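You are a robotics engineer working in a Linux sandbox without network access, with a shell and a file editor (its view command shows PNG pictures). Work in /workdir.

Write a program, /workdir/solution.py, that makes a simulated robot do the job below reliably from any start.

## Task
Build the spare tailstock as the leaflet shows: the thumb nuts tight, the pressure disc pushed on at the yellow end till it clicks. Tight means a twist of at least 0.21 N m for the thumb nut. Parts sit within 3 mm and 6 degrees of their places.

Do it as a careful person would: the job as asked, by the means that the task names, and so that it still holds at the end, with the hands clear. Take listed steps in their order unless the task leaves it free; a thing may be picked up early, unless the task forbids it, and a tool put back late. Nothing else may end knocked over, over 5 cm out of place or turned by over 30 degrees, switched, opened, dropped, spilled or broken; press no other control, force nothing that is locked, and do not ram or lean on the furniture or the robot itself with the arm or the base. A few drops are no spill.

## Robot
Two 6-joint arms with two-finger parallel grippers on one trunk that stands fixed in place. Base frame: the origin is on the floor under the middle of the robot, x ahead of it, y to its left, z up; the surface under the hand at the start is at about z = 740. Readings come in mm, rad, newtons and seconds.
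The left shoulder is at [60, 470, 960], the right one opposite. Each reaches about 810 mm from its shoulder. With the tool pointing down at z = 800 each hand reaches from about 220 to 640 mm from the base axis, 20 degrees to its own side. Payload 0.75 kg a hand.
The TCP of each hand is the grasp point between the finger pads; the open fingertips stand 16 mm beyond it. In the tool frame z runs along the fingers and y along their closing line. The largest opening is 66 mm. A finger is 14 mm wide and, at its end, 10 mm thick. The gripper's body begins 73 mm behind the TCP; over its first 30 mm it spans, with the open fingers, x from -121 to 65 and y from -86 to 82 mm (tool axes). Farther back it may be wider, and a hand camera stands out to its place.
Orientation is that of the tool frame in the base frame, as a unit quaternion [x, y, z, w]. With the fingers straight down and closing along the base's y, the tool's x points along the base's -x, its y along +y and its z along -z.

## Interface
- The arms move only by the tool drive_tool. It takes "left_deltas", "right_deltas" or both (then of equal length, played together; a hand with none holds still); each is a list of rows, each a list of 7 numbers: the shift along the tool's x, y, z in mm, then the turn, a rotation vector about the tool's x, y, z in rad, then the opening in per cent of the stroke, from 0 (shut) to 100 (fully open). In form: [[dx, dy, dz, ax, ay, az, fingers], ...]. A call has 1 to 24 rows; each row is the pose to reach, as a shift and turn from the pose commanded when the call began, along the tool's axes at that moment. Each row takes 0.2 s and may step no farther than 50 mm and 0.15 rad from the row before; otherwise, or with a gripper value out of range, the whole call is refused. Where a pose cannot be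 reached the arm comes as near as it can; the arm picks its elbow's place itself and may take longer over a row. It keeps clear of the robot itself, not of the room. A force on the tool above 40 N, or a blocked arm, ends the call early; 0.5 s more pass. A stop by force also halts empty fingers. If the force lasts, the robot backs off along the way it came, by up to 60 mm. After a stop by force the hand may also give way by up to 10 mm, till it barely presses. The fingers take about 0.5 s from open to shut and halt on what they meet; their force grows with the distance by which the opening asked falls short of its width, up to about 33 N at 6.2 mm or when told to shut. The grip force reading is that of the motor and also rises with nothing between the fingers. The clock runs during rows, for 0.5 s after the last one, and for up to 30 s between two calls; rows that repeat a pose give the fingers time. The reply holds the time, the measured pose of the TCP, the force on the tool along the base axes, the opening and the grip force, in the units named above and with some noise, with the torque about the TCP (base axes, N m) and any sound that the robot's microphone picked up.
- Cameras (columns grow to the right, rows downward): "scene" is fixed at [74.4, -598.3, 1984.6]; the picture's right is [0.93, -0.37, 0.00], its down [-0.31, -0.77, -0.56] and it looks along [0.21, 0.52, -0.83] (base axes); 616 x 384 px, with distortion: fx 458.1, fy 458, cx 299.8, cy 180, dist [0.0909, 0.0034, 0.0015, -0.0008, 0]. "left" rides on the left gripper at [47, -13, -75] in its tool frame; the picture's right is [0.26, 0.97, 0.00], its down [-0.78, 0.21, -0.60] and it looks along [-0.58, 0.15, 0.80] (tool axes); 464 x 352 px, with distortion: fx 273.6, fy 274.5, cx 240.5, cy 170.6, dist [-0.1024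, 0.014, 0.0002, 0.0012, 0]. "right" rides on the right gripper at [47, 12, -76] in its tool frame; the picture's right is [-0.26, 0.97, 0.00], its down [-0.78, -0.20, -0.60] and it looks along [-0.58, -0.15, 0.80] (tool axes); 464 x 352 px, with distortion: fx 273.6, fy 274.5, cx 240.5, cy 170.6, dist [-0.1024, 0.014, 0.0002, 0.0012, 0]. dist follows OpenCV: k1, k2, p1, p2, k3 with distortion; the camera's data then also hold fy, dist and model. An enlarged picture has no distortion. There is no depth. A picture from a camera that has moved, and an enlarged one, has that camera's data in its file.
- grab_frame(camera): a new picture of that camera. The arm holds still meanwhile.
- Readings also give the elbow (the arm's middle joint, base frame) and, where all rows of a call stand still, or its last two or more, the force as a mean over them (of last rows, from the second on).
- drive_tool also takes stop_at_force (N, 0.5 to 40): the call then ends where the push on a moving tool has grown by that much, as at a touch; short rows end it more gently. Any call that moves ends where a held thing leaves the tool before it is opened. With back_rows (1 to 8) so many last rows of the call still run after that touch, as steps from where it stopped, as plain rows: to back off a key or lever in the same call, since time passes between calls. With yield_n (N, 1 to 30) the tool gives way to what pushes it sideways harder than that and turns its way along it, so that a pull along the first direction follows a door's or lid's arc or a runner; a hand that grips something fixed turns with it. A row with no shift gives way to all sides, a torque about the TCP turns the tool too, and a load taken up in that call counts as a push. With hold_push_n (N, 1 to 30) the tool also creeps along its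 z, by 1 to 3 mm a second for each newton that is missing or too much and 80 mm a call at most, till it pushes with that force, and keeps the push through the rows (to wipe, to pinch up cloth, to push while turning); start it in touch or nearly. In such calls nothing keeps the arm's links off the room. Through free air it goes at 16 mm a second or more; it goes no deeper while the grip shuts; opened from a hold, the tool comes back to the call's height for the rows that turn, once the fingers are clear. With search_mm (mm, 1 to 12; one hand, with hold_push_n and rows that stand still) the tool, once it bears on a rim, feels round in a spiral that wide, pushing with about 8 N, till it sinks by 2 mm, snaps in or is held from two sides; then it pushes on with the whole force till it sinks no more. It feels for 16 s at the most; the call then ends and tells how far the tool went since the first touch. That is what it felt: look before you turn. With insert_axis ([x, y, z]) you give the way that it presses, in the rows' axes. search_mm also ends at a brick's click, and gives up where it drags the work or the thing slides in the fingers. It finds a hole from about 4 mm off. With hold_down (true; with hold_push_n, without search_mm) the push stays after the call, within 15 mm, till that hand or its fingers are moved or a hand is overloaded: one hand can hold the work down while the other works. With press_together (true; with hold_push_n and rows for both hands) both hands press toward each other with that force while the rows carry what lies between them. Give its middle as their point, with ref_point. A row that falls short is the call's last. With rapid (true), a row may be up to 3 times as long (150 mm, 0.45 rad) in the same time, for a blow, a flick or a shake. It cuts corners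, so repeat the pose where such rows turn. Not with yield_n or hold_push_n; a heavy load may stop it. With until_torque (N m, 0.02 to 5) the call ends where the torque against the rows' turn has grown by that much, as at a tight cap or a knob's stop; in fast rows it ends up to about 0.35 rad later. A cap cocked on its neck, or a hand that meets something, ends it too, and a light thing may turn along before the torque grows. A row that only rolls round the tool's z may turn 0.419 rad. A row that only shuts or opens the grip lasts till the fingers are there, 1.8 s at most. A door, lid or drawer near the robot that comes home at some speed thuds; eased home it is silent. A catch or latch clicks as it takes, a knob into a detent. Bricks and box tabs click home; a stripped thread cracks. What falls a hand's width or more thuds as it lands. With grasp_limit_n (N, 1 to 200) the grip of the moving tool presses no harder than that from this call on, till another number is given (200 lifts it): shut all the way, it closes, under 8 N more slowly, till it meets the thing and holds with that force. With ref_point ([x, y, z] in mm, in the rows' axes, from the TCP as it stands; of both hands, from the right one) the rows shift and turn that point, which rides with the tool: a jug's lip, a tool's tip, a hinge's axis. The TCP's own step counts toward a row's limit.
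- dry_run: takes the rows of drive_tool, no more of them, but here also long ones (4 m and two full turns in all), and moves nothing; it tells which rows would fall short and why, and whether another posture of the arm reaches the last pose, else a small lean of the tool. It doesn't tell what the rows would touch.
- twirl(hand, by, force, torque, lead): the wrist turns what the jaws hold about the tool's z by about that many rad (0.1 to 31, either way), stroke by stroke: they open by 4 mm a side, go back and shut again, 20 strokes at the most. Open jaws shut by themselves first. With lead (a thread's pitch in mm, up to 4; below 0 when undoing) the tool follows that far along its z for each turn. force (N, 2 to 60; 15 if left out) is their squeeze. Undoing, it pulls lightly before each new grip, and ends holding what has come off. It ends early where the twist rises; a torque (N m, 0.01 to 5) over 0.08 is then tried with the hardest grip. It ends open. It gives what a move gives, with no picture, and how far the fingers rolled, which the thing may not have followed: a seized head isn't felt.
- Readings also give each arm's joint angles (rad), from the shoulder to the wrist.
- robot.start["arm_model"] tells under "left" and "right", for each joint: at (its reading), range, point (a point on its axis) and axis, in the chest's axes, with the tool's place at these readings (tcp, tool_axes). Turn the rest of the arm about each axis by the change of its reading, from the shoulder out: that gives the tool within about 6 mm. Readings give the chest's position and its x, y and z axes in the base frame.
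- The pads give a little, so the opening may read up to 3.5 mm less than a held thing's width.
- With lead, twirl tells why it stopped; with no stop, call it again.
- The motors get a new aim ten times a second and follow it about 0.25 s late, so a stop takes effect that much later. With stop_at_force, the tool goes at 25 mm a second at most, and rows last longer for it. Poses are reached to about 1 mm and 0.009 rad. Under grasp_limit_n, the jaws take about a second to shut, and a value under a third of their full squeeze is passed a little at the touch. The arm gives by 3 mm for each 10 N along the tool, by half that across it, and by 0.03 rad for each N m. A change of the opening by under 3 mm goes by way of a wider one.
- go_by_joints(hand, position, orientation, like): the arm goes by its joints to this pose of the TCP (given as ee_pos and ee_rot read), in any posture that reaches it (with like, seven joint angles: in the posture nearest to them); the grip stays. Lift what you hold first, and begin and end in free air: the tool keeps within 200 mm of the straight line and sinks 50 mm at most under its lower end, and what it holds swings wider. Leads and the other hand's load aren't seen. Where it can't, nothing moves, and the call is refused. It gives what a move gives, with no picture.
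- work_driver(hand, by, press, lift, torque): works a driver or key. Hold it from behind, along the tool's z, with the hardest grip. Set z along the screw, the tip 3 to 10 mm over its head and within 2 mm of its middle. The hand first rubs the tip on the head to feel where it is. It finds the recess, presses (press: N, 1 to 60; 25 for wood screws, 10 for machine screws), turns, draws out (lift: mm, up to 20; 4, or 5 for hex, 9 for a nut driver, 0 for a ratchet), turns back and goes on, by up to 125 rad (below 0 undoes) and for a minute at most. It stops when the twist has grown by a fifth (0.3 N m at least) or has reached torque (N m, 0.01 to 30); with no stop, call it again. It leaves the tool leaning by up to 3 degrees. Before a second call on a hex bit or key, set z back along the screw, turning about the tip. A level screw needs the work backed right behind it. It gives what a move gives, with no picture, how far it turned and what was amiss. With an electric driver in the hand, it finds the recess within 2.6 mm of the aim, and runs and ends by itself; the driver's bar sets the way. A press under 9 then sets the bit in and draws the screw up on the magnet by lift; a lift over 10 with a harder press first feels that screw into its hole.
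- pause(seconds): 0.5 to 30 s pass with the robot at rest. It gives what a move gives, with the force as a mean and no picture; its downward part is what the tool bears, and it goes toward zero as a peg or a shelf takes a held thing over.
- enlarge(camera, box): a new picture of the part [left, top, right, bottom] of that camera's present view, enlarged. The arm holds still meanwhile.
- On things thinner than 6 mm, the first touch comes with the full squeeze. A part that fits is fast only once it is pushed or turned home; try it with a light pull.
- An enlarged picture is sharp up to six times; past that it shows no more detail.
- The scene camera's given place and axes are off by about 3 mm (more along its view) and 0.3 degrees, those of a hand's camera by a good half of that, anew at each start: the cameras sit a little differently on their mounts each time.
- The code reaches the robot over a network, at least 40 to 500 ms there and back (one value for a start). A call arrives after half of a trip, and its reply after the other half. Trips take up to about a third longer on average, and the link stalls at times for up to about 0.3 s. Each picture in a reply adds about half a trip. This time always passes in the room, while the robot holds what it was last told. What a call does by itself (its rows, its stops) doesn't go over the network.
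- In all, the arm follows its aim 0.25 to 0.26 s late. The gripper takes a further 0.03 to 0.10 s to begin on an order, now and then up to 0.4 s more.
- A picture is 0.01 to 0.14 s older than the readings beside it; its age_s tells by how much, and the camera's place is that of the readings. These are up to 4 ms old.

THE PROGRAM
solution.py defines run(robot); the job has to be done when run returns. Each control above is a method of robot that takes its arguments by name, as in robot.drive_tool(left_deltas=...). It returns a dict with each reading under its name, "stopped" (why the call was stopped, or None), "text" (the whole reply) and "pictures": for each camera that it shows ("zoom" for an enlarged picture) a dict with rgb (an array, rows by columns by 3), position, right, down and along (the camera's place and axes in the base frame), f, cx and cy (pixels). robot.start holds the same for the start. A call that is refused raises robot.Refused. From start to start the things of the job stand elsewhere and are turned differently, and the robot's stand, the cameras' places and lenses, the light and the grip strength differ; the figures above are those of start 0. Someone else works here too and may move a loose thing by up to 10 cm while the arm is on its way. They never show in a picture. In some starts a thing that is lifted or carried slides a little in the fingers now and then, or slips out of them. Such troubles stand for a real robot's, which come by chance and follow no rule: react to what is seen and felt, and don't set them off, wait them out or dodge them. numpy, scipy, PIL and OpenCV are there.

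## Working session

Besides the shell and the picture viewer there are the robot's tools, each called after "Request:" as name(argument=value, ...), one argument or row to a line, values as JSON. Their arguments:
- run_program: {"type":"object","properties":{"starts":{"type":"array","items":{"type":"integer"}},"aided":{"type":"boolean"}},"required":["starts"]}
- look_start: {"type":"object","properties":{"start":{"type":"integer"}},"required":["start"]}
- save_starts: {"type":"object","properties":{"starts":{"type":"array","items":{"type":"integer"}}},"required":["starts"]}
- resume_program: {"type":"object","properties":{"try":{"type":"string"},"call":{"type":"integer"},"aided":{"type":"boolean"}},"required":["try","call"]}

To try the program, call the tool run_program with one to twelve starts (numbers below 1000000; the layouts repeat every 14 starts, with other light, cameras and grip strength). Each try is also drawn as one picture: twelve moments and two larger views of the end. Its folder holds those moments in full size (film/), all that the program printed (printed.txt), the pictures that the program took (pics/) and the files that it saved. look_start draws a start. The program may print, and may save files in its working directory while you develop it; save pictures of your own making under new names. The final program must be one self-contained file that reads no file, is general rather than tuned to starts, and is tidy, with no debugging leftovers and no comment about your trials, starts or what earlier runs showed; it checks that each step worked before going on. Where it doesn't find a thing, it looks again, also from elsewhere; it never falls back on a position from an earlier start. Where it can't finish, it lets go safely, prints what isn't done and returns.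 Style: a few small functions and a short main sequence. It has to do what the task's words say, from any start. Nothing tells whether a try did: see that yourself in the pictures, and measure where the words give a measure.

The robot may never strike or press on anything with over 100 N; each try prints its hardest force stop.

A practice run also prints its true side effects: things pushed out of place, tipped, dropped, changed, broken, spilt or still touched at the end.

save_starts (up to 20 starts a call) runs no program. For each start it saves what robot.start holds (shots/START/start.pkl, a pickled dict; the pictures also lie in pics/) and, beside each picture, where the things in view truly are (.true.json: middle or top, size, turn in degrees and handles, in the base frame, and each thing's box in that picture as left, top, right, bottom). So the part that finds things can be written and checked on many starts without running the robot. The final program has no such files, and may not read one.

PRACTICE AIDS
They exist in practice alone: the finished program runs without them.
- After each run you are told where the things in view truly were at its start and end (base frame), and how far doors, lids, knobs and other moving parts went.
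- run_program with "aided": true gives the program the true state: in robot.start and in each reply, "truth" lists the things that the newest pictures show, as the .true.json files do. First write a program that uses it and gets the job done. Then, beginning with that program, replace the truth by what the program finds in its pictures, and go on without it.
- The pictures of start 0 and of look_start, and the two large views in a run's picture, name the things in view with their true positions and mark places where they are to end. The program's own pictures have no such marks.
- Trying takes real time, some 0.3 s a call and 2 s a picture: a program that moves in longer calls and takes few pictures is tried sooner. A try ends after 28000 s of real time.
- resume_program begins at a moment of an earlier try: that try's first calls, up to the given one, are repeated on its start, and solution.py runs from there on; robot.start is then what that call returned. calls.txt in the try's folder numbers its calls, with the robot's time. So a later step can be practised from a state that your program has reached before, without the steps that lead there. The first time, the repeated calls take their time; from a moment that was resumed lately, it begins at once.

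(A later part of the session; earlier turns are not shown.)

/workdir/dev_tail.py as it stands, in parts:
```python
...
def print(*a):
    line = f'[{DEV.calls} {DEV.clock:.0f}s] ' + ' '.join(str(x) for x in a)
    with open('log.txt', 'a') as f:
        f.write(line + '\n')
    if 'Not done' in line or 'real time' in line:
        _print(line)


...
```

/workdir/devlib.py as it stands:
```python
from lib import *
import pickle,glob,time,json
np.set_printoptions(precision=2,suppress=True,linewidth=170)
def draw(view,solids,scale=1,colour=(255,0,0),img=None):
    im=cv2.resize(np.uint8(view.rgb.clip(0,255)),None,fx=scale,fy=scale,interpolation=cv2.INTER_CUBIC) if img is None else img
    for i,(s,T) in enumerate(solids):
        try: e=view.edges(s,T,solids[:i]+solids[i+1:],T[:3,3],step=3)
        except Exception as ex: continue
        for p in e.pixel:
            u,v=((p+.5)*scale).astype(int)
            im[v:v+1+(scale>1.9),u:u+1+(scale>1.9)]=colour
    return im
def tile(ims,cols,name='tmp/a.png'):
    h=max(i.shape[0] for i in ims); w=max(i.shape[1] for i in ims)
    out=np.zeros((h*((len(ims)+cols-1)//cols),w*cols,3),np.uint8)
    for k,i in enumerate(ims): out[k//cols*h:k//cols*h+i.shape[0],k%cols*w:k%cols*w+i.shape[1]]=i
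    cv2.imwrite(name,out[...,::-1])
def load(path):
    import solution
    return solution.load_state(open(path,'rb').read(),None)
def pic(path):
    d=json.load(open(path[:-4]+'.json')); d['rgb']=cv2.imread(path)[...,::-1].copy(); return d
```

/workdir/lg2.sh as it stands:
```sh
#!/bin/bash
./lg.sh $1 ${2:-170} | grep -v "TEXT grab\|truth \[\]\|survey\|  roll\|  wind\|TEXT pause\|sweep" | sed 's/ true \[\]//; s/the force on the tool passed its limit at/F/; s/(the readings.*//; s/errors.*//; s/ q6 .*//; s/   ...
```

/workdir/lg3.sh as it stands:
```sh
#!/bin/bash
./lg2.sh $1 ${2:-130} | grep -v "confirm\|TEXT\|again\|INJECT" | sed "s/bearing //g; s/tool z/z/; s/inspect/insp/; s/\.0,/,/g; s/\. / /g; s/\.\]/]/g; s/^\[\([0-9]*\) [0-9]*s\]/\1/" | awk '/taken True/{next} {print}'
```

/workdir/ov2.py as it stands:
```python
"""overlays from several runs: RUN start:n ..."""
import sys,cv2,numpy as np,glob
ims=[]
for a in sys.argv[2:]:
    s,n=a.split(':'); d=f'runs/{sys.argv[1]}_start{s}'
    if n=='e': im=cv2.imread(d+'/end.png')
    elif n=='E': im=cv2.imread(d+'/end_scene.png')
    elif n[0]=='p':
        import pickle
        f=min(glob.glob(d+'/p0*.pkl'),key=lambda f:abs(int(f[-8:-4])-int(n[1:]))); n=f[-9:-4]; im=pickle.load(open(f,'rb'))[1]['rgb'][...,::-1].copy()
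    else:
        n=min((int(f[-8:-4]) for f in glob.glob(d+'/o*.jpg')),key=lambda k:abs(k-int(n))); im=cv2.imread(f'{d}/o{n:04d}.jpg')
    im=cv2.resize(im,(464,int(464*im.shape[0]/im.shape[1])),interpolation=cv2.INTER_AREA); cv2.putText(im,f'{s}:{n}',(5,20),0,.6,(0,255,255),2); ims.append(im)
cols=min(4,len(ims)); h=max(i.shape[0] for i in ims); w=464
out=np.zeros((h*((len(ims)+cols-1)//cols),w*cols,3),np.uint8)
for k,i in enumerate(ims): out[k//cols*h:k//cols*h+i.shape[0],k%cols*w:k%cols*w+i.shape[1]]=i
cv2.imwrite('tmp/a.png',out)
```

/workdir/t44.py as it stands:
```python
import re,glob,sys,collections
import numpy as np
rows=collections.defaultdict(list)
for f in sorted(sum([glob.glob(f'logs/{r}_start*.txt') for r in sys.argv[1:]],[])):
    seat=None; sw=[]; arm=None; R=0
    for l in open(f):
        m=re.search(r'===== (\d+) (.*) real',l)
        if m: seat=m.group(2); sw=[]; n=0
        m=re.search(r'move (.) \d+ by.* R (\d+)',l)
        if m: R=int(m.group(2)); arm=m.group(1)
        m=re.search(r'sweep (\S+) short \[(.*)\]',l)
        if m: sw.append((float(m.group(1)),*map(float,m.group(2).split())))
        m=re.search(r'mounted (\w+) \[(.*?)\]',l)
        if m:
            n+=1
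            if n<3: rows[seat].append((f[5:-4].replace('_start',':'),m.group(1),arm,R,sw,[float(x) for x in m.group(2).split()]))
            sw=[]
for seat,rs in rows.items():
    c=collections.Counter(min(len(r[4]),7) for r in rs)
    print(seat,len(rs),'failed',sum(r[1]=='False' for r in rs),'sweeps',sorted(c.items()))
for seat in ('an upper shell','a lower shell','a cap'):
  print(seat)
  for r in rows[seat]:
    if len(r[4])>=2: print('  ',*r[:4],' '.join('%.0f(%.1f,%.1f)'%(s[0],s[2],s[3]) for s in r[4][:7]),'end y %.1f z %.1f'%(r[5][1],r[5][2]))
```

```bash
cd /workdir && ./lg3.sh 035_start401 170 | awk '/===== 7/{p=1} /===== 12/{p=0} p' | head -60; grep "confirm" runs/035_start320/log.txt | awk -F'[][ ]+' '$2>500' | cut -c1-140 | head -24
```

```text
332 ===== 7 a cap real 1044 
334 insp cap right [ 504 -182 759] -> [(([ 507.3, -180.2, 758.7]), 1.0)]
334 take cap right at [ 507 -180 759] z [ 0.05 0.07 -1 ] cost 2.6 legs 1 w 28 relay None
354 mounted True [ 0.63 0.7 -0.03 0.45 -0.55 0.28] tool [ 0.82 0.33 34.38]
357 SEATED leave True [ 0.56 0.78 -0.4 0.3 0.12 0.35] tool [-0.94 -1.69 74.65]
357 ===== 8 a cap real 1111 
360 insp cap right [ 626 -237 759] -> [(([ 626.1, -237.5, 758.7]), 1.0)]
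360 take cap right at [ 626 -237 759] z [ 0.3 0.4 -0.87] cost 6.1 legs 2 w 28 relay [320 140 740]
377 insp cap left [321 142 759] -> [(([320.3, 141.4, 758.7]), 1.0)]
377 take cap left at [320 141 759] z [-0.04 -0.08 -1 ] cost 3.0 legs 1 w 28 relay None
394 STOPPED drive_tool stopped in row 11 (left hand): F 40 N 
396 STOPPED drive_tool stopped in row 11 (left hand): F 40 N 
410 mounted True [ 0.83 -0.45 1.43 -0.11 -0.47 0.06] tool [ 2.28 -0.39 34.65]
413 SEATED leave True [ 1.17 -0.45 1.68 0.18 -1.27 0.19] tool [ 0.83 0.43 77.48]
413 ===== 9 a thumb nut real 1253 
418 insp nut right [ 506 -407 754] -> [(([ 506.9, -408.3, 753.5]), 1.0)]
418 take nut right at [ 507 -408 754] z [ 0 -0 -1] cost 7.7 legs 2 w 27.2 relay [300 0 740]
435 insp nut left [302 -0 754] -> [(([301.5, -1.3, 753.5]), 1.0)]
435 take nut left at [302 -1 754] z [-0.08 -0.16 -0.98] cost 4.4 legs 1 w 27.2 relay None
452 STOPPED drive_tool stopped in row 12 (left hand): F 40 N 
468 mounted True [-0.16 -0.25 9.56 0.05 -0.03 0.05] tool [-1.4 0.24 41.05]
483 SEATED tighten False [-0.16 -0.25 9.56 0.05 -0.03 0.05] tool [-4.83 4.42 87.14]
485 insp nut left [484 49 835] -> []
543 search [484 49 835] [('nut', None)]
550 insp nut right [ 316 -241 763] -> [(([ 315.3, -242.2, 762.5]), 1.0)]
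550 take nut right at [ 315 -242 762] z [ 0 0 -1] cost 7.8 legs 2 w 27.2 relay [300 0 740]
569 insp nut left [301 2 754] -> [(([301.8, -0.1, 753.5]), 1.0)]
569 take nut left at [302 -0 753] z [-0.09 -0.15 -0.98] cost 4.4 legs 1 w 27.2 relay None
585 mounted True [-0.36 -0.54 8.38 -0.25 -0.17 0.12] tool [-0.96 -0.32 36.89]
673 SEATED tighten True [ 0.15 -0.19 0.47 -0.63 -0.35 0.16] tool [-9.87 2.63 74.89]
673 ===== 10 a thumb nut real 2218 
678 insp nut right [ 424 -200 753] -> [(([ 425 , -199.9, 753.5]), 1.0)]
678 take nut right at [ 425 -200 754] z [-0 -0 -1] cost 5.5 legs 2 w 27.2 relay [300 0 740]
696 insp nut left [301 1 754] -> [(([301.3, -2.9, 753.5]), 1.0)]
696 take nut left at [301 -3 753] z [ 0 -0 -1] cost 2.1 legs 1 w 27.2 relay None
713 mounted True [ 0.82 0.19 7.57 0.12 -0.92 0.05] tool [-0.58 -0.6 36.43]
815 SEATED tighten True [-0.37 0.18 0.46 -0.13 -0.02 -0.01] tool [-1.27 0.73 80.3 ]
815 ===== 11 a thumb nut real 2522 
819 insp nut left [344 -64 754] -> [(([344.9, -63.7, 753.4]), -1.0)]
819 take nut left at [345 -64 753] z [ 0.75 -0.15 -0.64] cost 14.0 legs 3 w 16.8 relay [327 172 754]
839 insp nut right [321 160 754] -> [(([320.4, 163.6, 753.7]), -0.0)]
839 take nut right at [320 164 754] z [ 0.3 0.49 -0.82] cost 9.4 legs 2 w 27.2 relay [ 470 -160 740]
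856 insp nut right [ 471 -160 754] -> [(([ 471.4, -162 , 753.5]), 1.0)]
856 take nut right at [ 471 -162 753] z [-0.01 0.17 -0.98] cost 4.3 legs 1 w 27.2 relay None
872 mounted True [-0.63 -0.29 8.77 -0.28 0.36 0.03] tool [-0.88 -0.19 40.49]
986 SEATED tighten True [ 0.51 -0.46 -0.39 -0.57 -2.03 -0.36] tool [-4.16 -5.53 77.76]
[576 1323s]   confirm True nut  [ 427. -288.  754.] [ 426. -289.  753.] [0. 0. 1.] true []
[594 1383s]   confirm True nut  [411. -18. 754.] [412. -19. 754.] [-0.  0.  1.] true []
[713 1589s]   confirm True nut  [ 261. -147.  754.] [ 261. -147.  754.] [-0.  0.  1.] true []
[731 1647s]   confirm True nut  [410. -20. 754.] [410. -21. 753.] [-0. -0.  1.] true []
[913 2052s]   confirm False nut  [ 234. -134.  754.] [ 233. -135.  754.] [-0. -1. -0.] true []
[916 2061s]   confirm False nut  [ 237. -288.  752.] [ 237. -288.  752.] [-0.   -0.95  0.32] true []
[917 2061s]   confirm False nut  [ 233. -231.  752.] [ 233. -233.  752.] [ 0.   -0.95  0.32] true []
[918 2061s]   confirm False nut odd [ 233. -233.  759.] [ 233. -230.  757.] [ 0.89 -0.26 -0.37] true []
[919 2061s]   confirm False nut odd [ 233. -233.  758.] [ 233. -233.  759.] [-0.46  0.79 -0.4 ] true []
[920 2061s]   confirm False nut odd [ 234. -233.  759.] [ 234. -233.  759.] [ 0.89  0.23 -0.39] true []
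[941 2158s]   confirm False nut  [ 239. -332.  752.] [ 239. -332.  752.] [-0.   -0.95  0.32] true []
[942 2158s]   confirm False nut  [ 232. -338.  754.] [ 233. -337.  754.] [ 0. -1.  0.] true []
[976 2285s]   confirm False nut  [237. 208. 754.] [236. 207. 754.] [-0.  0.  1.] true []
[977 2285s]   confirm False nut  [237. 197. 752.] [238. 196. 752.] [ 0.   -0.95  0.32] true []
[978 2285s]   confirm False nut  [239. 139. 752.] [238. 138. 752.] [-0.   -0.95  0.32] true []
[979 2285s]   confirm False nut  [238. 235. 754.] [236. 232. 754.] [-0. -0.  1.] true []
[980 2285s]   confirm False nut  [239. 228. 754.] [239. 228. 754.] [ 0. -1. -0.] true []
[981 2285s]   confirm False nut  [234. 140. 754.] [235. 141. 754.] [-0. -1.  0.] true []
[1002 2377s]   confirm False nut  [235. 292. 754.] [235. 291. 754.] [ 0. -1.  0.] true []
[1003 2377s]   confirm False nut  [235. 308. 752.] [235. 308. 752.] [ 0.   -0.95  0.32] true []
[1004 2377s]   confirm False nut  [236. 290. 754.] [235. 291. 754.] [ 0. -0. -1.] true []
[1005 2377s]   confirm False nut  [236. 301. 754.] [236. 300. 754.] [-0. -0.  1.] true []
[1039 2486s]   confirm False nut  [366.  61. 769.] [366.  63. 769.] [ 0. -1.  0.] true []
[1126 2784s]   confirm False nut  [240. -90. 754.] [238. -89. 754.] [ 0. -1. -0.] true []
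```

```bash
cd /workdir && export OMP_NUM_THREADS=1; python3 ov2.py 035 320:p520 320:p523 320:p856 320:p859 320:p861 320:p1074 320:p1075 320:E 401:E 401:e
```

```text
(no output)
```

View /workdir/tmp/a.png

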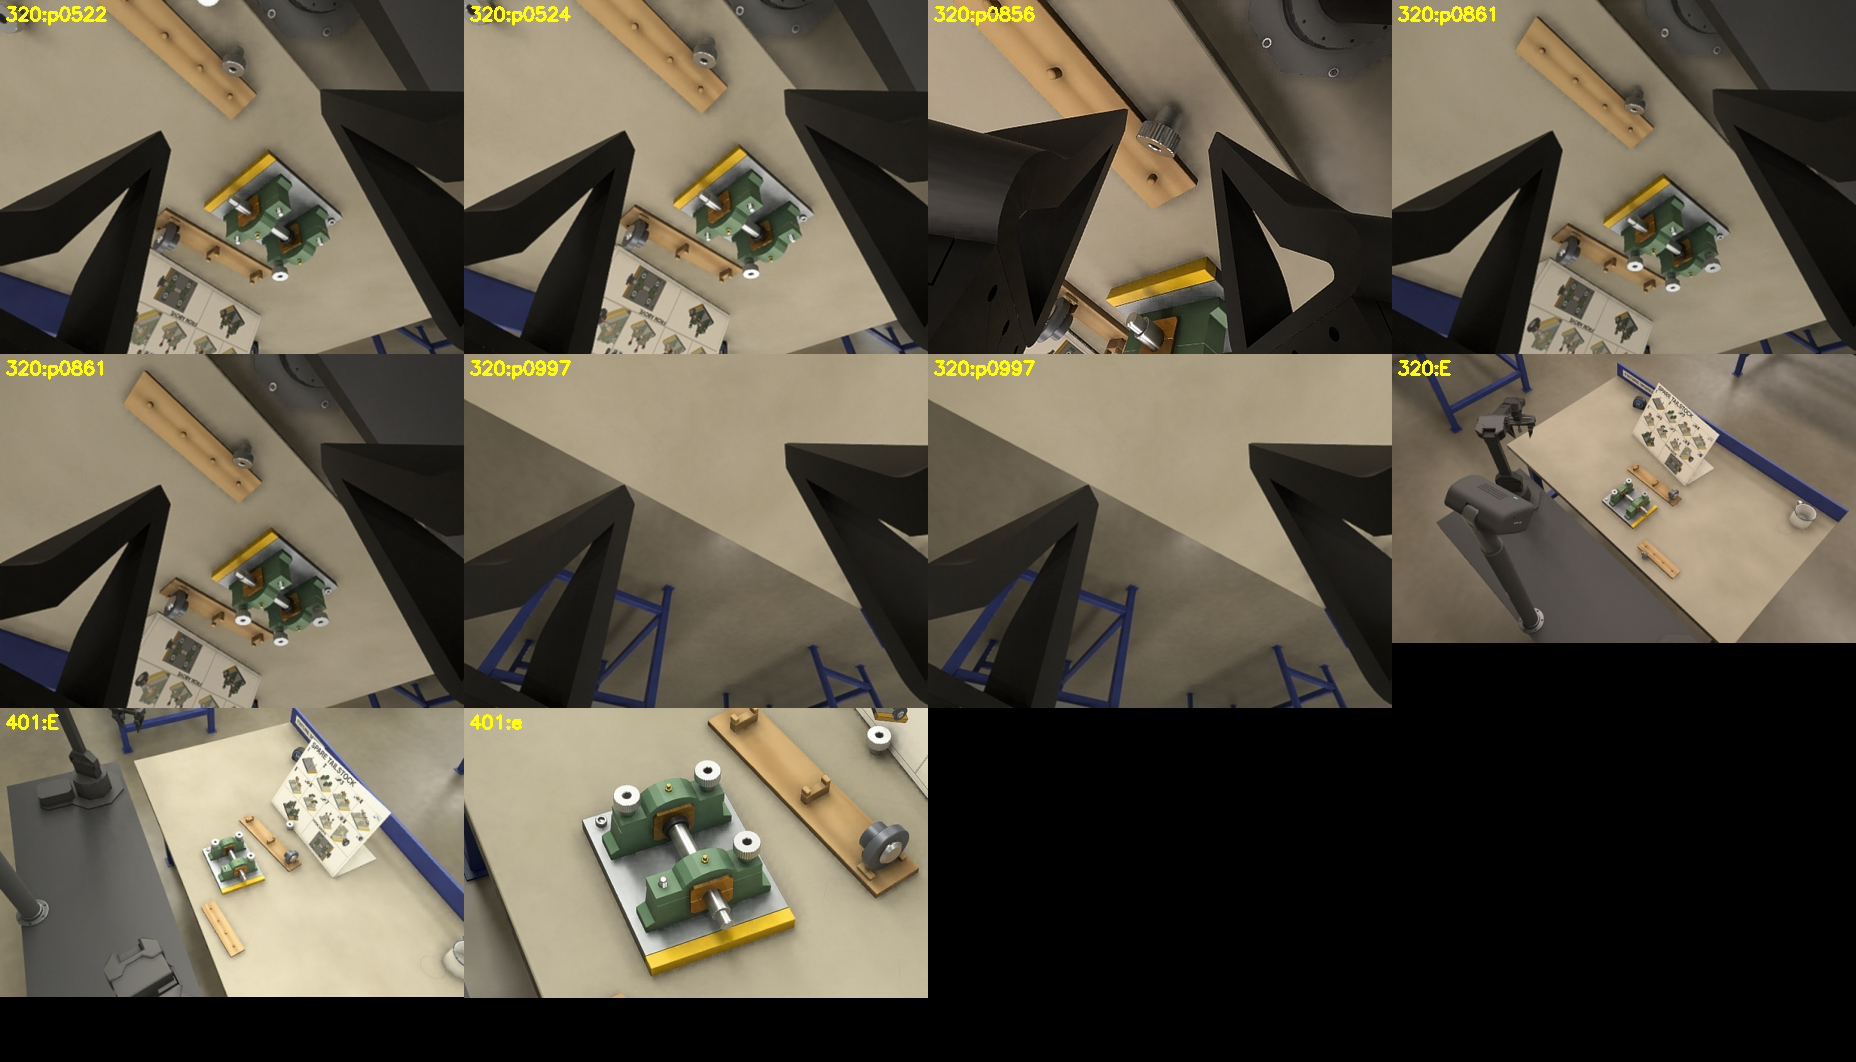

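```bash
cd /workdir && awk '/^\[441 /{p=1} /^\[484 /{p=0} p' runs/035_start401/log.txt | cut -c1-230 | sed 's/ dq .*mq/ mq/; s/shift.*F/F/' | grep -v "fit disc\|fit nut board\|fit spindle rest\|fit nut\*" | tail -72; cat >> t44.py <<'EOF'
print('nuts')
import itertools
for lo,hi in ((0,480),(480,540),(540,560),(560,575),(575,620)):
    rs=[r for r in rows['a thumb nut'] if lo<=r[3]<hi]
    print(lo,hi,len(rs),'sweeps',[len(r[4]) for r in rs if r[4]],'z',np.sort([r[5][2] for r in rs]).round(1))
EOF
python3 t44.py 029 030 031 034 035 | sed -n '/^nuts/,$p'
```

```text
[441 1028s]       move l 4 by [ 0.1 -0.  30.1] miss [ 1.4 -0.1 -2. ] mq [ 1  8 -8  4  3  1] F [-1.7, 2.3, -3.7] R 510
[442 1032s]       move l 16 by [178.3  50.9  89.2] miss [-2.   0.4  1.8] mq [-2 -7  7  1  3 -2] F [-13.7, 13.1, -5.4] R 575
[443 1032s]     fit plate 0.82/50 moved [-0.2   0.79 -1.17] 0.1
[444 1035s]       move l 5 by [  1.2   0.2 -25.4] miss [ 0.8  1.1 -4.1] mq [ 3 11 -8 -1  6  3] F [15.6, -16.3, -1.2] R 570
[445 1035s]     fit plate 0.84/39 moved [ 0.62  0.33 -0.16] 0.1
[446 1038s]       move l 2 by [-0.1 -0.8 -6.2] miss [-0.8 -1.1  3.1] mq [-2 -6  1 -2  1 -1] F [14.0, -15.1, 0.5] R 568
[447 1039s]       move l 4 by [ 0.8  1.1 -3. ] miss [-0.8  2.3  0.8] mq [  2 -10  15  -2  -3   4] F [-6.8, 7.3, -2.9] R 568
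[448 1041s]       move l 4 by [ 0.8 -2.3 -0.8] miss [ 0.5 -0.6 -1.4] mq [ 0  4 -2 -2 -3  3] F [-4.5, 5.4, -2.7] R 568
[449 1043s]       move l 3 by [-0.5  0.6 -8.6] miss [ 1.6 -0.9  5.6] mq [  0  -2 -15   1  12   2] F [13.9, -14.3, 6.2] R 566
[449 1043s]   sweep 3.5 short [ 1.6 -0.9  5.6]
[450 1048s]       move l 21 by [-5.1  0.9 -5.6] miss [ 3.  -0.5  5.1] mq [  3  -1 -15   0   8   1] F [-8.7, 9.8, 1.0] R 564
[451 1050s]       move l 2 by [ 0.5  0.5 -5.1] miss [ 0.3 -1.4  5.7] mq [ -1  -1 -16   0  16  -3] F [-5.7, 7.2, 0.9] R 566
[451 1050s]   sweep 5 short [ 0.3 -1.3  5.6]
[452 1053s] STOPPED drive_tool stopped in row 12 (left hand): the force on the tool passed its limit at 40 N (the readings are from after the stop); the commanded pose is now the measured one
[452 1053s]       move l 21 by [-5.3  1.4 -5.7] miss [ 6.  -1.6  5.6] mq [  5  31 -80   0  60   3] F [-1.4, 1.4, 0.2] R 563
[453 1054s]       move l 2 by [-1.   1.7 -5.7] miss [ 1.9 -1.8 14.4] mq [  1 -31  15  -2 -16  -5] F [7.5, -7.3, -2.6] R 566
[454 1056s]       move l 1 by [0.  0.  1.6] miss [ 2.9 -0.1 15.7] mq [  4 -33  15  -2 -14   3] F [8.8, -7.8, -1.2] R 565
[455 1057s]       move l 1 by [ 0.   0.  15.3] miss [-1.1  0.8 18.3] mq [  0 -45  27  -1 -12   0] F [0.7, -1.3, -1.3] R 566
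[457 1059s]       move l 2 by [ -5.3   3.8 -41.9] miss [  2.5  -3.4 -18.6] mq [ -1  48 -30   0  -6  -3] F [-11.4, 12.3, -4.5] R 574
[458 1059s]     fit plate 0.82/49 moved [-0.16  0.83 -1.27] 0.1
[459 1062s]       move l 1 by [-2.4  3.9  2.6] miss [ 0.4 -0.6 -1.3] mq [  0   9 -12  -1   8  -1] F [11.7, -12.1, -1.8] R 568
[460 1062s]     fit plate 0.83/55 moved [ 0.93 -0.38  0.48] 0.2
[461 1065s]       move l 3 by [  0.2   0.3 -13.9] miss [-0.9  3.  -1.2] mq [ 2 -2  6  1  7  0] F [-10.7, 10.9, -5.2] R 564
[462 1066s]       move l 4 by [ 0.8 -3.   1.3] miss [1.5 0.3 1.2] mq [  2   6 -15  -1  13  -3] F [11.9, -12.0, 0.9] R 564
[463 1068s]       move l 4 by [-1.5 -0.3 -1.2] miss [1.3 0.5 1.4] mq [  2   7 -18  -1  18   5] F [-5.0, 5.1, -3.5] R 564
[464 1070s]       move l 3 by [ -1.3  -0.5 -11.4] miss [ 2.6 -1.   6.4] mq [  2  -4 -13  -1   7   6] F [3.2, -3.7, -0.4] R 563
[464 1070s]   sweep 3.5 short [ 2.6 -0.9  6.4]
[465 1075s]       move l 21 by [-6.1  1.  -6.4] miss [ 4.1 -0.2  5.7] mq [ 4 -5 -9  2 -1  3] F [3.9, -3.6, -2.5] R 560
[466 1077s]       move l 2 by [-0.6  0.2 -5.7] miss [ 0.1 -0.4  5.1] mq [ 0 -5 -8 -3 12  4] F [-15.0, 15.2, -5.4] R 563
[467 1078s]       move l 2 by [-0.1  0.4 -6. ] miss [ 1.  -0.2  6.9] mq [  1  -5 -14   1  18  -1] F [-10.4, 9.5, -0.9] R 563
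[468 1078s]     fit plate 0.82/37 moved [ 0.42  0.5  -0.52] 0.1
[468 1078s]   mounted True [-0.16 -0.25  9.56  0.05 -0.03  0.05] tool [-1.4   0.24 41.05] q6 -0.25 w 26.0 F [-10.4, 9.5, -0.9] [0.04, 0.17, -0.03]
[469 1082s]     roll -0.25->2.60 0.4 True nut z 9.6 tool [ 1.33 -1.3   0.29] w 26.0 tq -0.04
[471 1086s]     back tq 0.05
[472 1086s]     fit plate 0.87/49 moved [-0.02 -0.43  0.42] 0.1
[472 1086s]     fit nut 0.34/87 moved [-0.29  1.28  0.21] 0.2
[472 1086s]     fit nut 0.30/84 moved [-0.25  1.61 -1.2 ] 0.2
[472 1086s]     fit nut 0.19/24 moved [  0.24  -0.71 -31.78] 0.2
[473 1088s]       move l 1 by [-3.   0.8  7.2] miss [ 1.   1.9 -0.2] mq [ 4  3 -6 -1 10  1] F [-4.2, 4.0, -2.9] R 565
[474 1090s]       move l 2 by [-1.  -1.9 -6.9] miss [-0.4 -2.8  1.6] mq [ -3   5 -14  -1   8  -3] F [-0.4, -0.7, -1.2] R 564
[475 1092s]       move l 4 by [ 0.4  2.8 -1.6] miss [ 0.2  2.  -1.7] mq [ 4 -2 10 -3 -5  4] F [9.1, -8.8, -0.9] R 564
[476 1094s]       move l 4 by [-0.2 -2.   1.7] miss [0.6 1.6 1. ] mq [ 4 -2  0 -3  4  4] F [-3.9, 4.0, -3.7] R 564
[478 1099s]     roll -2.40->2.59 0.4 True nut z 9.6 tool [ 1.7  -0.5   4.83] w 0.1 tq 0.03
[480 1103s]     back tq 0.00
[481 1103s]     fit plate 0.87/52 moved [-0.68 -0.49  0.73] 0.1
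[481 1103s]     fit nut 0.30/84 moved [-0.32  0.93  0.99] 0.2
[481 1103s]     fit nut 0.26/51 moved [  0.06   0.13 -31.47] 0.1
[481 1103s]     fit nut 0.00/0 moved [0. 0. 0.] 0.0
[483 1107s]       move l 4 by [-7.9  2.  44.4] miss [ 3.   1.9 -2.3] mq [ 6  8 -8 -2  2  5] F [5.5, -4.3, -0.3] R 567
[483 1107s]   SEATED tighten False [-0.16 -0.25  9.56  0.05 -0.03  0.05] tool [-4.83  4.42 87.14] q6 -2.39 w 35.1 F [5.5, -4.3, -0.3] [0.2, 0.29, 0.0]
nuts
0 480 34 sweeps [] z [6.9 7.  7.  7.1 7.2 7.2 7.3 7.3 7.4 7.4 7.4 7.4 7.5 7.5 7.5 7.5 7.5 7.5
 7.6 7.6 7.6 7.6 7.6 7.6 7.7 7.8 7.8 7.8 7.8 7.8 7.9 7.9 8.4 8.6]
480 540 30 sweeps [] z [6.7 6.8 6.8 7.  7.2 7.2 7.2 7.3 7.3 7.3 7.4 7.4 7.4 7.4 7.5 7.5 7.6 7.6
 7.6 7.7 7.7 7.7 7.8 7.9 8.  8.1 8.3 8.3 8.4 8.7]
540 560 14 sweeps [] z [6.9 7.  7.  7.1 7.4 7.4 7.6 7.6 7.9 7.9 8.  8.6 8.6 8.6]
560 575 21 sweeps [1, 1, 2, 1, 3, 1] z [6.7 7.1 7.2 7.2 7.3 7.4 7.4 7.4 7.6 7.7 7.8 8.1 8.1 8.2 8.2 8.2 8.4 8.7
 8.7 8.8 9.6]
575 620 3 sweeps [1, 5] z [7.3 7.5 9. ]
```

```bash
cd /workdir && export OMP_NUM_THREADS=1 OPENBLAS_NUM_THREADS=1; python3 t37.py 035_start320 NUT 856 522 524 861
```

```text
035_start320 856 81 ideas 6.3s found []
    0.60 share 0.46/55 score 0.28 False [ 226. -108.  752.] [-0.   -0.95  0.32]
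    0.57 share 0.42/52 score 0.30 False [236. -21. 752.] [-0.   -0.95  0.32]
    0.57 share 0.42/32 score 0.30 False [ 228. -113.  754.] [ 0. -1.  0.]
    0.54 share 0.41/65 score 0.26 False [233. -23. 752.] [-0.   -0.95  0.32]
035_start320 522 68 ideas 7.7s found []
    0.74 share 0.51/20 score 0.47 False [232. -89. 754.] [0. 0. 1.]
    0.73 share 0.48/30 score 0.49 False [225. -78. 754.] [ 0. -1. -0.]
    0.70 share 0.47/28 score 0.45 False [229. -76. 754.] [-0. -1. -0.]
    0.65 share 0.50/28 score 0.50 True [225. -76. 753.] [-0.97 -0.15  0.19]
035_start320 524 78 ideas 8.3s found []
    0.86 share 0.58/28 score 0.58 False [230. -76. 754.] [ 0. -1. -0.]
    0.86 share 0.58/23 score 0.57 False [230. -80. 754.] [ 0. -1. -0.]
    0.77 share 0.47/25 score 0.60 False [232. -75. 754.] [-0. -1.  0.]
    0.77 share 0.47/25 score 0.60 False [232. -76. 754.] [-0. -1.  0.]
035_start320 861 82 ideas 10.0s found []
    0.77 share 0.65/26 score 0.25 False [228. -20. 752.] [ 0.   -0.95  0.32]
    0.76 share 0.61/27 score 0.30 False [229. -13. 752.] [-0.   -0.95  0.32]
    0.62 share 0.56/19 score 0.31 True [229.  -9. 753.] [ 0.59 -0.77  0.23]
    0.61 share 0.44/26 score 0.33 False [232.  -8. 754.] [-0. -1.  0.]
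```

View /workdir/tmp/a.png

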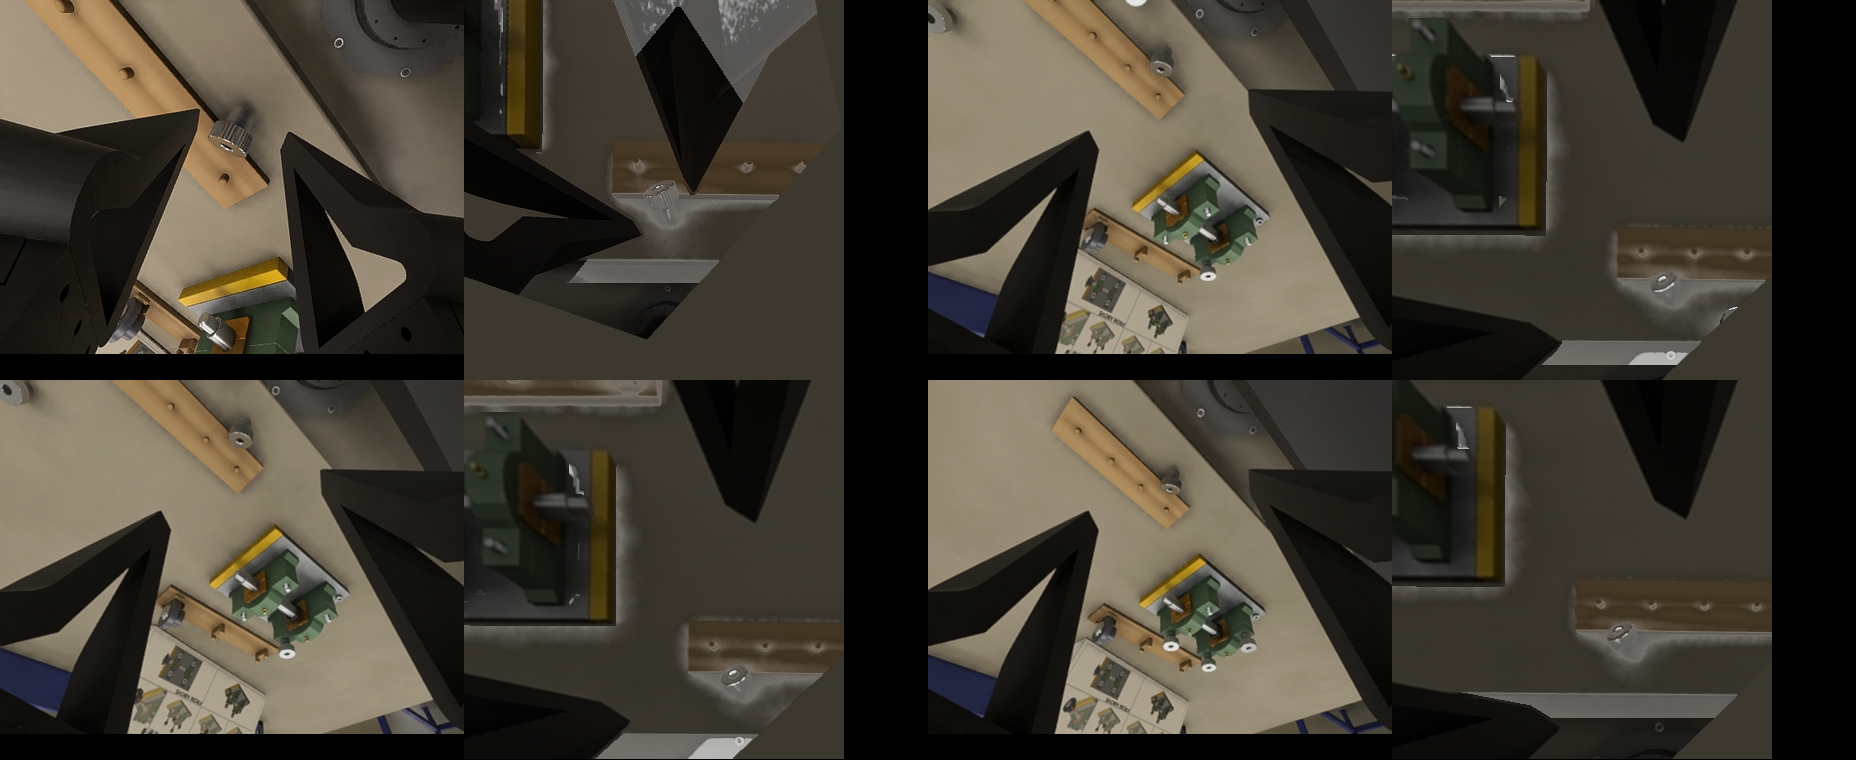

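```bash
cd /workdir && wc -l src/*.py && cat build.sh mk.sh && cat src/h_job.py
```

```text
  161 src/a_geom.py
  165 src/b_parts.py
  280 src/c_sight.py
  298 src/d_arm.py
   93 src/e_bench.py
  214 src/f_find.py
  206 src/g_plan.py
  385 src/h_job.py
 1802 total
#!/bin/bash
# dev build: library only
cd /workdir; cat src/[a-z]_*.py > lib.py
#!/bin/bash
# usage: mk.sh STOP_AT [state file] [experiment file]
cd /workdir; ./build.sh
cat lib.py dev_tail.py > solution.py
echo "STOP_AT = ${1:-99}" >> solution.py
if [ -n "$2" ] && [ "$2" != "-" ]; then echo "RESUME = '$(base64 -w0 $2)'" >> solution.py; else echo "RESUME = None" >> solution.py; fi
if [ -n "$3" ]; then cat $3 >> solution.py; fi
python3 -c "import solution"


# ------------------------------------------------------------------ looking with the hands

MIDDLE = np.array([420, 50, TABLE])


def look(arm, thing=None):
    arm.view = arm.camera.look(thing)
    return arm.view


def viewpoint(arm, target, heading=0.0, distance=170):
    """The easiest tool pose with this heading from which the hand's camera has a good view of the target."""
    offset = pose((60, -15 * arm.sign, -distance))
    tools = np.array([arm.raised(pointing(arm, target, heading, lean) @ offset) for lean in np.arange(0, 1, 0.1)])
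    return tools[strain(arm, tools).argmin()]


def calibrate(bench, arm):
    """Learn the errors of the arm's joints and camera from a few looks at its fingers and at the plate."""
    good = 0
    for heading in (0, 0.9, -0.9, 0.4, -0.4, 0):
        arm.travel(viewpoint(arm, bench.plate.centre, heading))
        view = look(arm)
        bench.fit(view, arm)
        good += bench.fit(view, bench.plate).share > 0.45
        if good == 3:
            return
    raise Trouble(f"the {arm.side} hand's camera does not find the plate")


def inspect(bench, arm, thing):
    """Find a part anew from close by: it may have been moved, or lie otherwise than it seemed from afar."""
    picture, middle, hints = arm.camera.picture(), thing.centre[:2], []
    for other in bench.lying(thing.kind):
        if norm(other.centre[:2] - middle) < 42:
            hints.append((0.6, other.pose, other.odd))
            other.local = None
    view = View(picture, arm.camera)
    found = find(bench, from_above([picture], arm.camera, middle - 160, middle + 160), thing.kind, view, hints)
    for other in bench.known():
        if other not in found and not other.parent and norm(other.centre[:2] - middle) < 70 + other.kind.radius:
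            bench.fit(view, other)
    return found


def search(bench, kinds, near, heading=0.0):
    """Look for missing things with the hands' cameras, from a place outward, and last with the fixed camera."""
    spots = box((330, 540), range(-440, 551, 198), [TABLE])
    for spot in [near, *sorted(spots, key=lambda spot: norm(spot - near))]:
        if not bench.missing(*kinds):
            return
        arm = bench.nearer_arm(spot)
        arm.opening = 100
        arm.travel(viewpoint(arm, spot, heading, 250))
        picture = arm.camera.picture()
        view, top = View(picture, arm.camera), from_above([picture], arm.camera, spot[:2] - 190, spot[:2] + 190)
        for thing in bench.known():
            if not thing.parent and norm(thing.centre - spot) < 150 + thing.kind.radius:
                bench.fit(view, thing)
        for kind in kinds:
            find(bench, top, kind, view)
    if bench.missing(*kinds):
        survey(bench)


def find_again(bench, things, near):
    """Forget where these parts were and search for them, lying anyhow."""
    for thing in things:
        thing.local = thing.parent = None
        bench.upset.add(thing.kind)
    search(bench, [thing.kind for thing in things[:1]], near * [1, 1, 0] + TABLE * Z)


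# ------------------------------------------------------------------ picking up

def nudge(bench, thing):
    """Push a part that no grip suits a little way, so that it comes to lie otherwise."""
    push = best_push(bench, thing)
    if push:
        _, arm, start, end = push
        arm.opening, bench.decoys = 0, []
        if arm.travel(backed(start, 30)) and arm.line(start, step=8):
            arm.line(end, step=5, learn=False)
        arm.line(backed(arm.pose, 45), step=12)


def approach(bench, seat):
    """Bring a hand over the handiest part for a seat, and make sure how that part lies."""
    seen, last, spot, bench.decoys = [], np.eye(4), bench.plate.centre, []
    for _ in range(20):
        for heading in (0.8, -0.8, 0):
            if not bench.lying(seat.kind):
                bench.upset.add(seat.kind)
                seen, bench.decoys = [], bench.decoys if heading else []
                search(bench, [seat.kind], spot, heading)
        if not bench.lying(seat.kind):
            break
        move = best_move(bench, seat)
        arm, spot, hover = move.arm, move.thing.centre, backed(move.thing.pose @ move.pick, 58)
        hover = shifted(hover, min(0.4 * seat.kind.radius, 25) * hover[:3, 0] * [1, 1, 0])
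        off = twist(inv(last) @ hover)
        if move.cost > NEVER and move.thing in seen:
            bench.decoys.append(spot)
            if bench.letdowns(spot) > 1:
                nudge(bench, move.thing)
            find_again(bench, [move.thing], spot)
            seen = []
            continue
        if move.cost > NEVER:
            arm = bench.nearer_arm(spot)
            hover = viewpoint(arm, spot)
        elif move.thing in seen and not arm.parked and norm(off[:3]) < 25 and norm(off[3:]) < 0.4:
            return move
        arm.opening = min(100 * (move.grip.width + 22) / STROKE, 100)
        arm.travel(hover)
        seen, last = inspect(bench, arm, move.thing), hover
        if not seen:
            bench.decoys.append(spot)
            search(bench, [seat.kind], spot)
    raise Trouble('found no part for it that can be picked up')


def grasp(bench, move):
    """Close the fingers on the part; tells whether they hold it."""
    arm, thing, grip = move.arm, move.thing, move.grip
    arm.opening = min(100 * (grip.width + 11) / STROKE, 100)
    arm.line(backed(thing.pose @ move.pick, 24))
    if not bench.measure(look(arm, thing), thing, flat(0.8, 0.015)):
        bench.measure(arm.view, thing, loose(0.6, 0.03))
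        return False
    move.origin, tool = thing.pose, thing.pose @ move.pick
    arm.settle(backed(tool, 14), unit((tool - backed(tool, 14))[:3, 3]), 1.8)
    if norm(arm.centre - backed(tool, 14)[:3, 3]) > 7:
        return False
    arm.line(tool, step=6, learn=False)
    arm.grip(0)
    if not -4.5 < arm.width - grip.width < 2.5:
        release(arm, grip.width)
        return False
    off = twist(pose(-grip.pad) @ inv(arm.pose) @ thing.pose @ move.start @ grip.pose @ pose(grip.pad))
    local = pose(grip.pad) @ untwist(off * [1, 0, 1, 0, 1, 0]) @ pose(-grip.pad) @ inv(grip.pose) @ inv(move.start)
    arm.held = thing.put(local, [0.5, 0.25, 0.5, 0.008, 0.01, 0.008], arm)
    return True


def lift(bench, arm):
    if burden(arm.q, arm.mass) > EASY_BURDEN + 30 and not over_plate(bench, arm.held):
        arm.follow(heave(bench, arm), learn=False)
    else:
        arm.line(shifted(arm.pose, 30 * Z), step=8)


def release(arm, width):
    """Open the fingers and draw back."""
    arm.held = None
    arm.grip(width + 8)
    arm.line(backed(arm.pose, 45), step=12)


def still_held(bench, arm):
    """Measure in the last view how the part sits in the hand, since it may slide."""
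    return bench.measure(arm.view, arm.held, np.array([1, 0.03, 1, 0.001, 0.03, 0.001]))


# ------------------------------------------------------------------ putting in place

TWIST = 0.33


def seat_pose(bench, seat):
    """Where a part belongs, given how the parts that it has to suit sit on the plate."""
    errors = [seat_error(bench, below, below.thing) for below in seat.on]
    x, y, _, _, _, yaw = np.mean(errors, 0) * [0.6, 0.9, 0, 0, 0, 0.9] if errors else np.zeros(6)
    place = seat.pose[:3, 3]
    return bench.plate.pose @ pose(place + [x, y, 0], Z * yaw * (len(errors) == 1)) @ pose(-place) @ seat.pose


def seat_error(bench, seat, thing):
    """How far a part is shifted and turned from its seat, in the plate's axes."""
    T = inv(bench.plate.pose) @ thing.pose @ thing.kind.symmetries
    nearest = T[np.sum(T[:, :3, :3] * seat.pose[:3, :3], (1, 2)).argmax()]
    return np.r_[(nearest - seat.pose)[:3, 3], twist(nearest @ inv(seat.pose))[3:]]


def in_seat(bench, seat, thing, within):
    error = seat_error(bench, seat, thing)
    return error[:3] @ seat.way < within and norm(np.cross(error[:3], seat.way)) < seat.play and norm(error[3:]) < 0.25


def sight(bench, arm, seat):
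    """Look from the hand and measure the plate, the parts that a seat depends on and the hand's load."""
    found = bench.measure(look(arm), bench.plate, np.full(6, 0.0007), arm)
    for below in seat.on:
        bench.fit(arm.view, below.thing)
    return (not arm.held or still_held(bench, arm)) and found


def mount(bench, move, seat):
    """Carry the held part to its seat and slide it on; tells whether it got there."""
    arm, thing, way = move.arm, move.thing, bench.plate.pose[:3, :3] @ seat.way

    def tool(out):
        return shifted(seat_pose(bench, seat) @ move.end, way * out) @ inv(thing.pose) @ arm.pose

    def short():
        return (thing.pose - seat_pose(bench, seat))[:3, 3] @ way

    def passes(entry):
        """Bear on past an entry; where circling brings the part no deeper, the eye may be what is a little off."""
        nonlocal home
        for radius in (0, *seat.sweeps):
            if radius:
                arm.sweep(tool(entry - 6), way, radius)
                home = min(home + 0.4 * (short() < seat.home + 3), seat.home + 1.2)
            arm.line(tool(entry - 6), step=4 if entry > 3 else 7, learn=False)
            if not max(entry - 2.5, home) < short() < entry + 10:
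                break
        return short() < max(entry - 2.5, home)

    arm.clicked, home = False, seat.home
    for attempt in range(3):
        if attempt == 0 or arm.adrift:
            arm.travel(tool(seat.entries[0] + 35))
            sight(bench, arm, seat)
        if arm.line(tool(seat.entries[0] + 14 + 6 * attempt), step=6) and (sight(bench, arm, seat) or attempt == 2):
            arm.settle(tool(seat.entries[0] + 4), -way, 1.0)
            if all(map(passes, (*seat.entries, seat.home))):
                sight(bench, arm, seat)
                if in_seat(bench, seat, thing, home):
                    return True
            for _ in range(3):
                if arm.line(shifted(arm.pose, way * (seat.entries[0] + 10 - short())), step=6, learn=False):
                    break
    return False


def set_down(bench, move, place):
    """Stand the held part on the bench, for another grip or the other hand."""
    arm, thing = move.arm, move.thing

    def tool(out):
        return shifted(place, Z * out) @ inv(thing.pose) @ arm.pose

    arm.travel(tool(20))
    look(arm, thing)
    still_held(bench, arm)
    arm.line(tool(8), step=6)
    arm.line(tool(-2), step=3, learn=False)
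    thing.put(shifted(place, (thing.pose - place)[:3, 3] * [1, 1, 0]), flat(2, 0.03))
    release(arm, move.grip.width)


def deliver(bench, move, seat):
    """Take the held part where the move says, unless it is on its seat already; tells whether it is there."""
    if in_seat(bench, seat, move.thing, seat.home + 1):
        return True
    lift(bench, move.arm)
    if move.relay is None and mount(bench, move, seat):
        return True
    set_down(bench, move, move.origin if move.relay is None else move.relay @ move.end)
    return False


def let_sit(bench, arm):
    """From now on the part in the hand belongs to the tailstock."""
    arm.held.put(inv(bench.plate.pose) @ arm.held.pose, loose(0.5, 0.01), bench.plate)
    arm.held = None


def leave(bench, move, seat):
    """Let go of a mounted part; tells whether it sits in its place."""
    let_sit(bench, move.arm)
    release(move.arm, move.grip.width)
    sight(bench, move.arm, seat)
    return bench.measure(move.arm.view, move.thing, loose(0.5, 0.01)) and in_seat(bench, seat, move.thing, 3.3)


def wind(arm):
    """Roll on in short steps, as far as the wrist goes; tells whether the twist rose to that of a tight nut."""
    for _ in range(30):
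        if arm.q[5] > 2.5 or not arm.roll(0.2, 0.11) or arm.width < 22:
            break
        if arm.torque > TWIST:
            arm.roll(max(TWIST + 0.1 - arm.torque, 0), 0.11)
            return True
    return False


def tighten(bench, move, seat):
    """Turn a nut down its stud, stroke by stroke and slowly at the end; tells whether it took the twist."""
    arm, nut, tight = move.arm, move.thing, False
    back = arm.pose @ turned(Z, -2.4 - arm.q[5])
    let_sit(bench, arm)
    for _ in range(16):
        height = seat_error(bench, seat, nut)[2]
        if height > 2.2:
            arm.roll(2.6 - arm.q[5], 0.4, until_torque=TWIST)
        tight, empty = wind(arm) and height < 4, arm.width < 22
        if tight:
            break
        arm.grip(move.grip.width + 8)
        if arm.adrift:
            arm.regain_command()
        arm.roll(-2.4 - arm.q[5], 0.4)
        sight(bench, arm, seat)
        if not bench.measure(arm.view, nut, np.array([0.1, 0.1, 1.5, 0.001, 0.001, 0])) and empty:
            break
        tool = shifted(back, apply(nut.pose, 23.5 * Z) - apply(back, 8 * Z))
        arm.line(shifted(tool, 7 * Z))
        arm.settle(tool, -Z, 1.5)
        arm.grip(0)
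    release(arm, move.grip.width)
    return tight


def press(bench, move, seat):
    """Push the disc along the spindle till it clicks, with a new grip if it jams; tells whether it clicked."""
    arm, way = move.arm, bench.plate.pose[:3, :3] @ seat.way
    move.pick = move.start @ move.grip.pose
    for attempt in range(4):
        if attempt and not grasp(bench, move):
            continue
        home = shifted(arm.pose, way * ((seat_pose(bench, seat) - move.thing.pose)[:3, 3] @ way))
        for depth in (3, 6, 9, 12, 15):
            if arm.clicked or not arm.line(shifted(home, -depth * way), step=2, learn=False):
                break
        leave(bench, move, seat)
        if arm.clicked or not in_seat(bench, seat, move.thing, seat.entries[0]):
            break
        arm.regain_command()
    return arm.clicked


def carry_out(bench, move, seat):
    """Make one move; tells whether the seat is filled."""
    fasten = tighten if seat in NUTS else press if seat is END else leave
    if not grasp(bench, move):
        bench.mishaps.append(move.origin @ move.pick)
    elif deliver(bench, move, seat):
        if fasten(bench, move, seat):
            return True
        move.thing.put(move.thing.pose, loose(2, 0.03)).odd = True
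        bench.upset.add(seat.kind)
    elif move.relay is None and seat.kind in bench.upset:
        find_again(bench, bench.lying(seat.kind), seat_pose(bench, seat)[:3, 3])
    return False


def fill(bench, seat):
    """Bring a part to a seat and make it fast."""
    for _ in range(16):
        move = approach(bench, seat)
        try:
            if carry_out(bench, move, seat):
                seat.thing = move.thing
                return
        except Slipped:
            move.arm.held = None
            find_again(bench, [move.thing], move.arm.centre)
    raise Trouble('it does not go into its place')


def prepare(bench):
    survey(bench)
    search(bench, [PLATE], MIDDLE)
    if bench.missing(PLATE):
        raise Trouble('the plate was not found')
    for arm in bench.arms[::-1]:
        calibrate(bench, arm)
    search(bench, KINDS, MIDDLE)


def run(robot):
    bench = Bench(robot)
    try:
        prepare(bench)
        for seat in SEATS:
            fill(bench, seat)
    except (Trouble, robot.Refused) as trouble:
        print(f'Stopped: {trouble}. Not done:', ', '.join(seat.name for seat in SEATS if not seat.thing))
    for arm in bench.arms:
        if not arm.parked:
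            arm.park()
```

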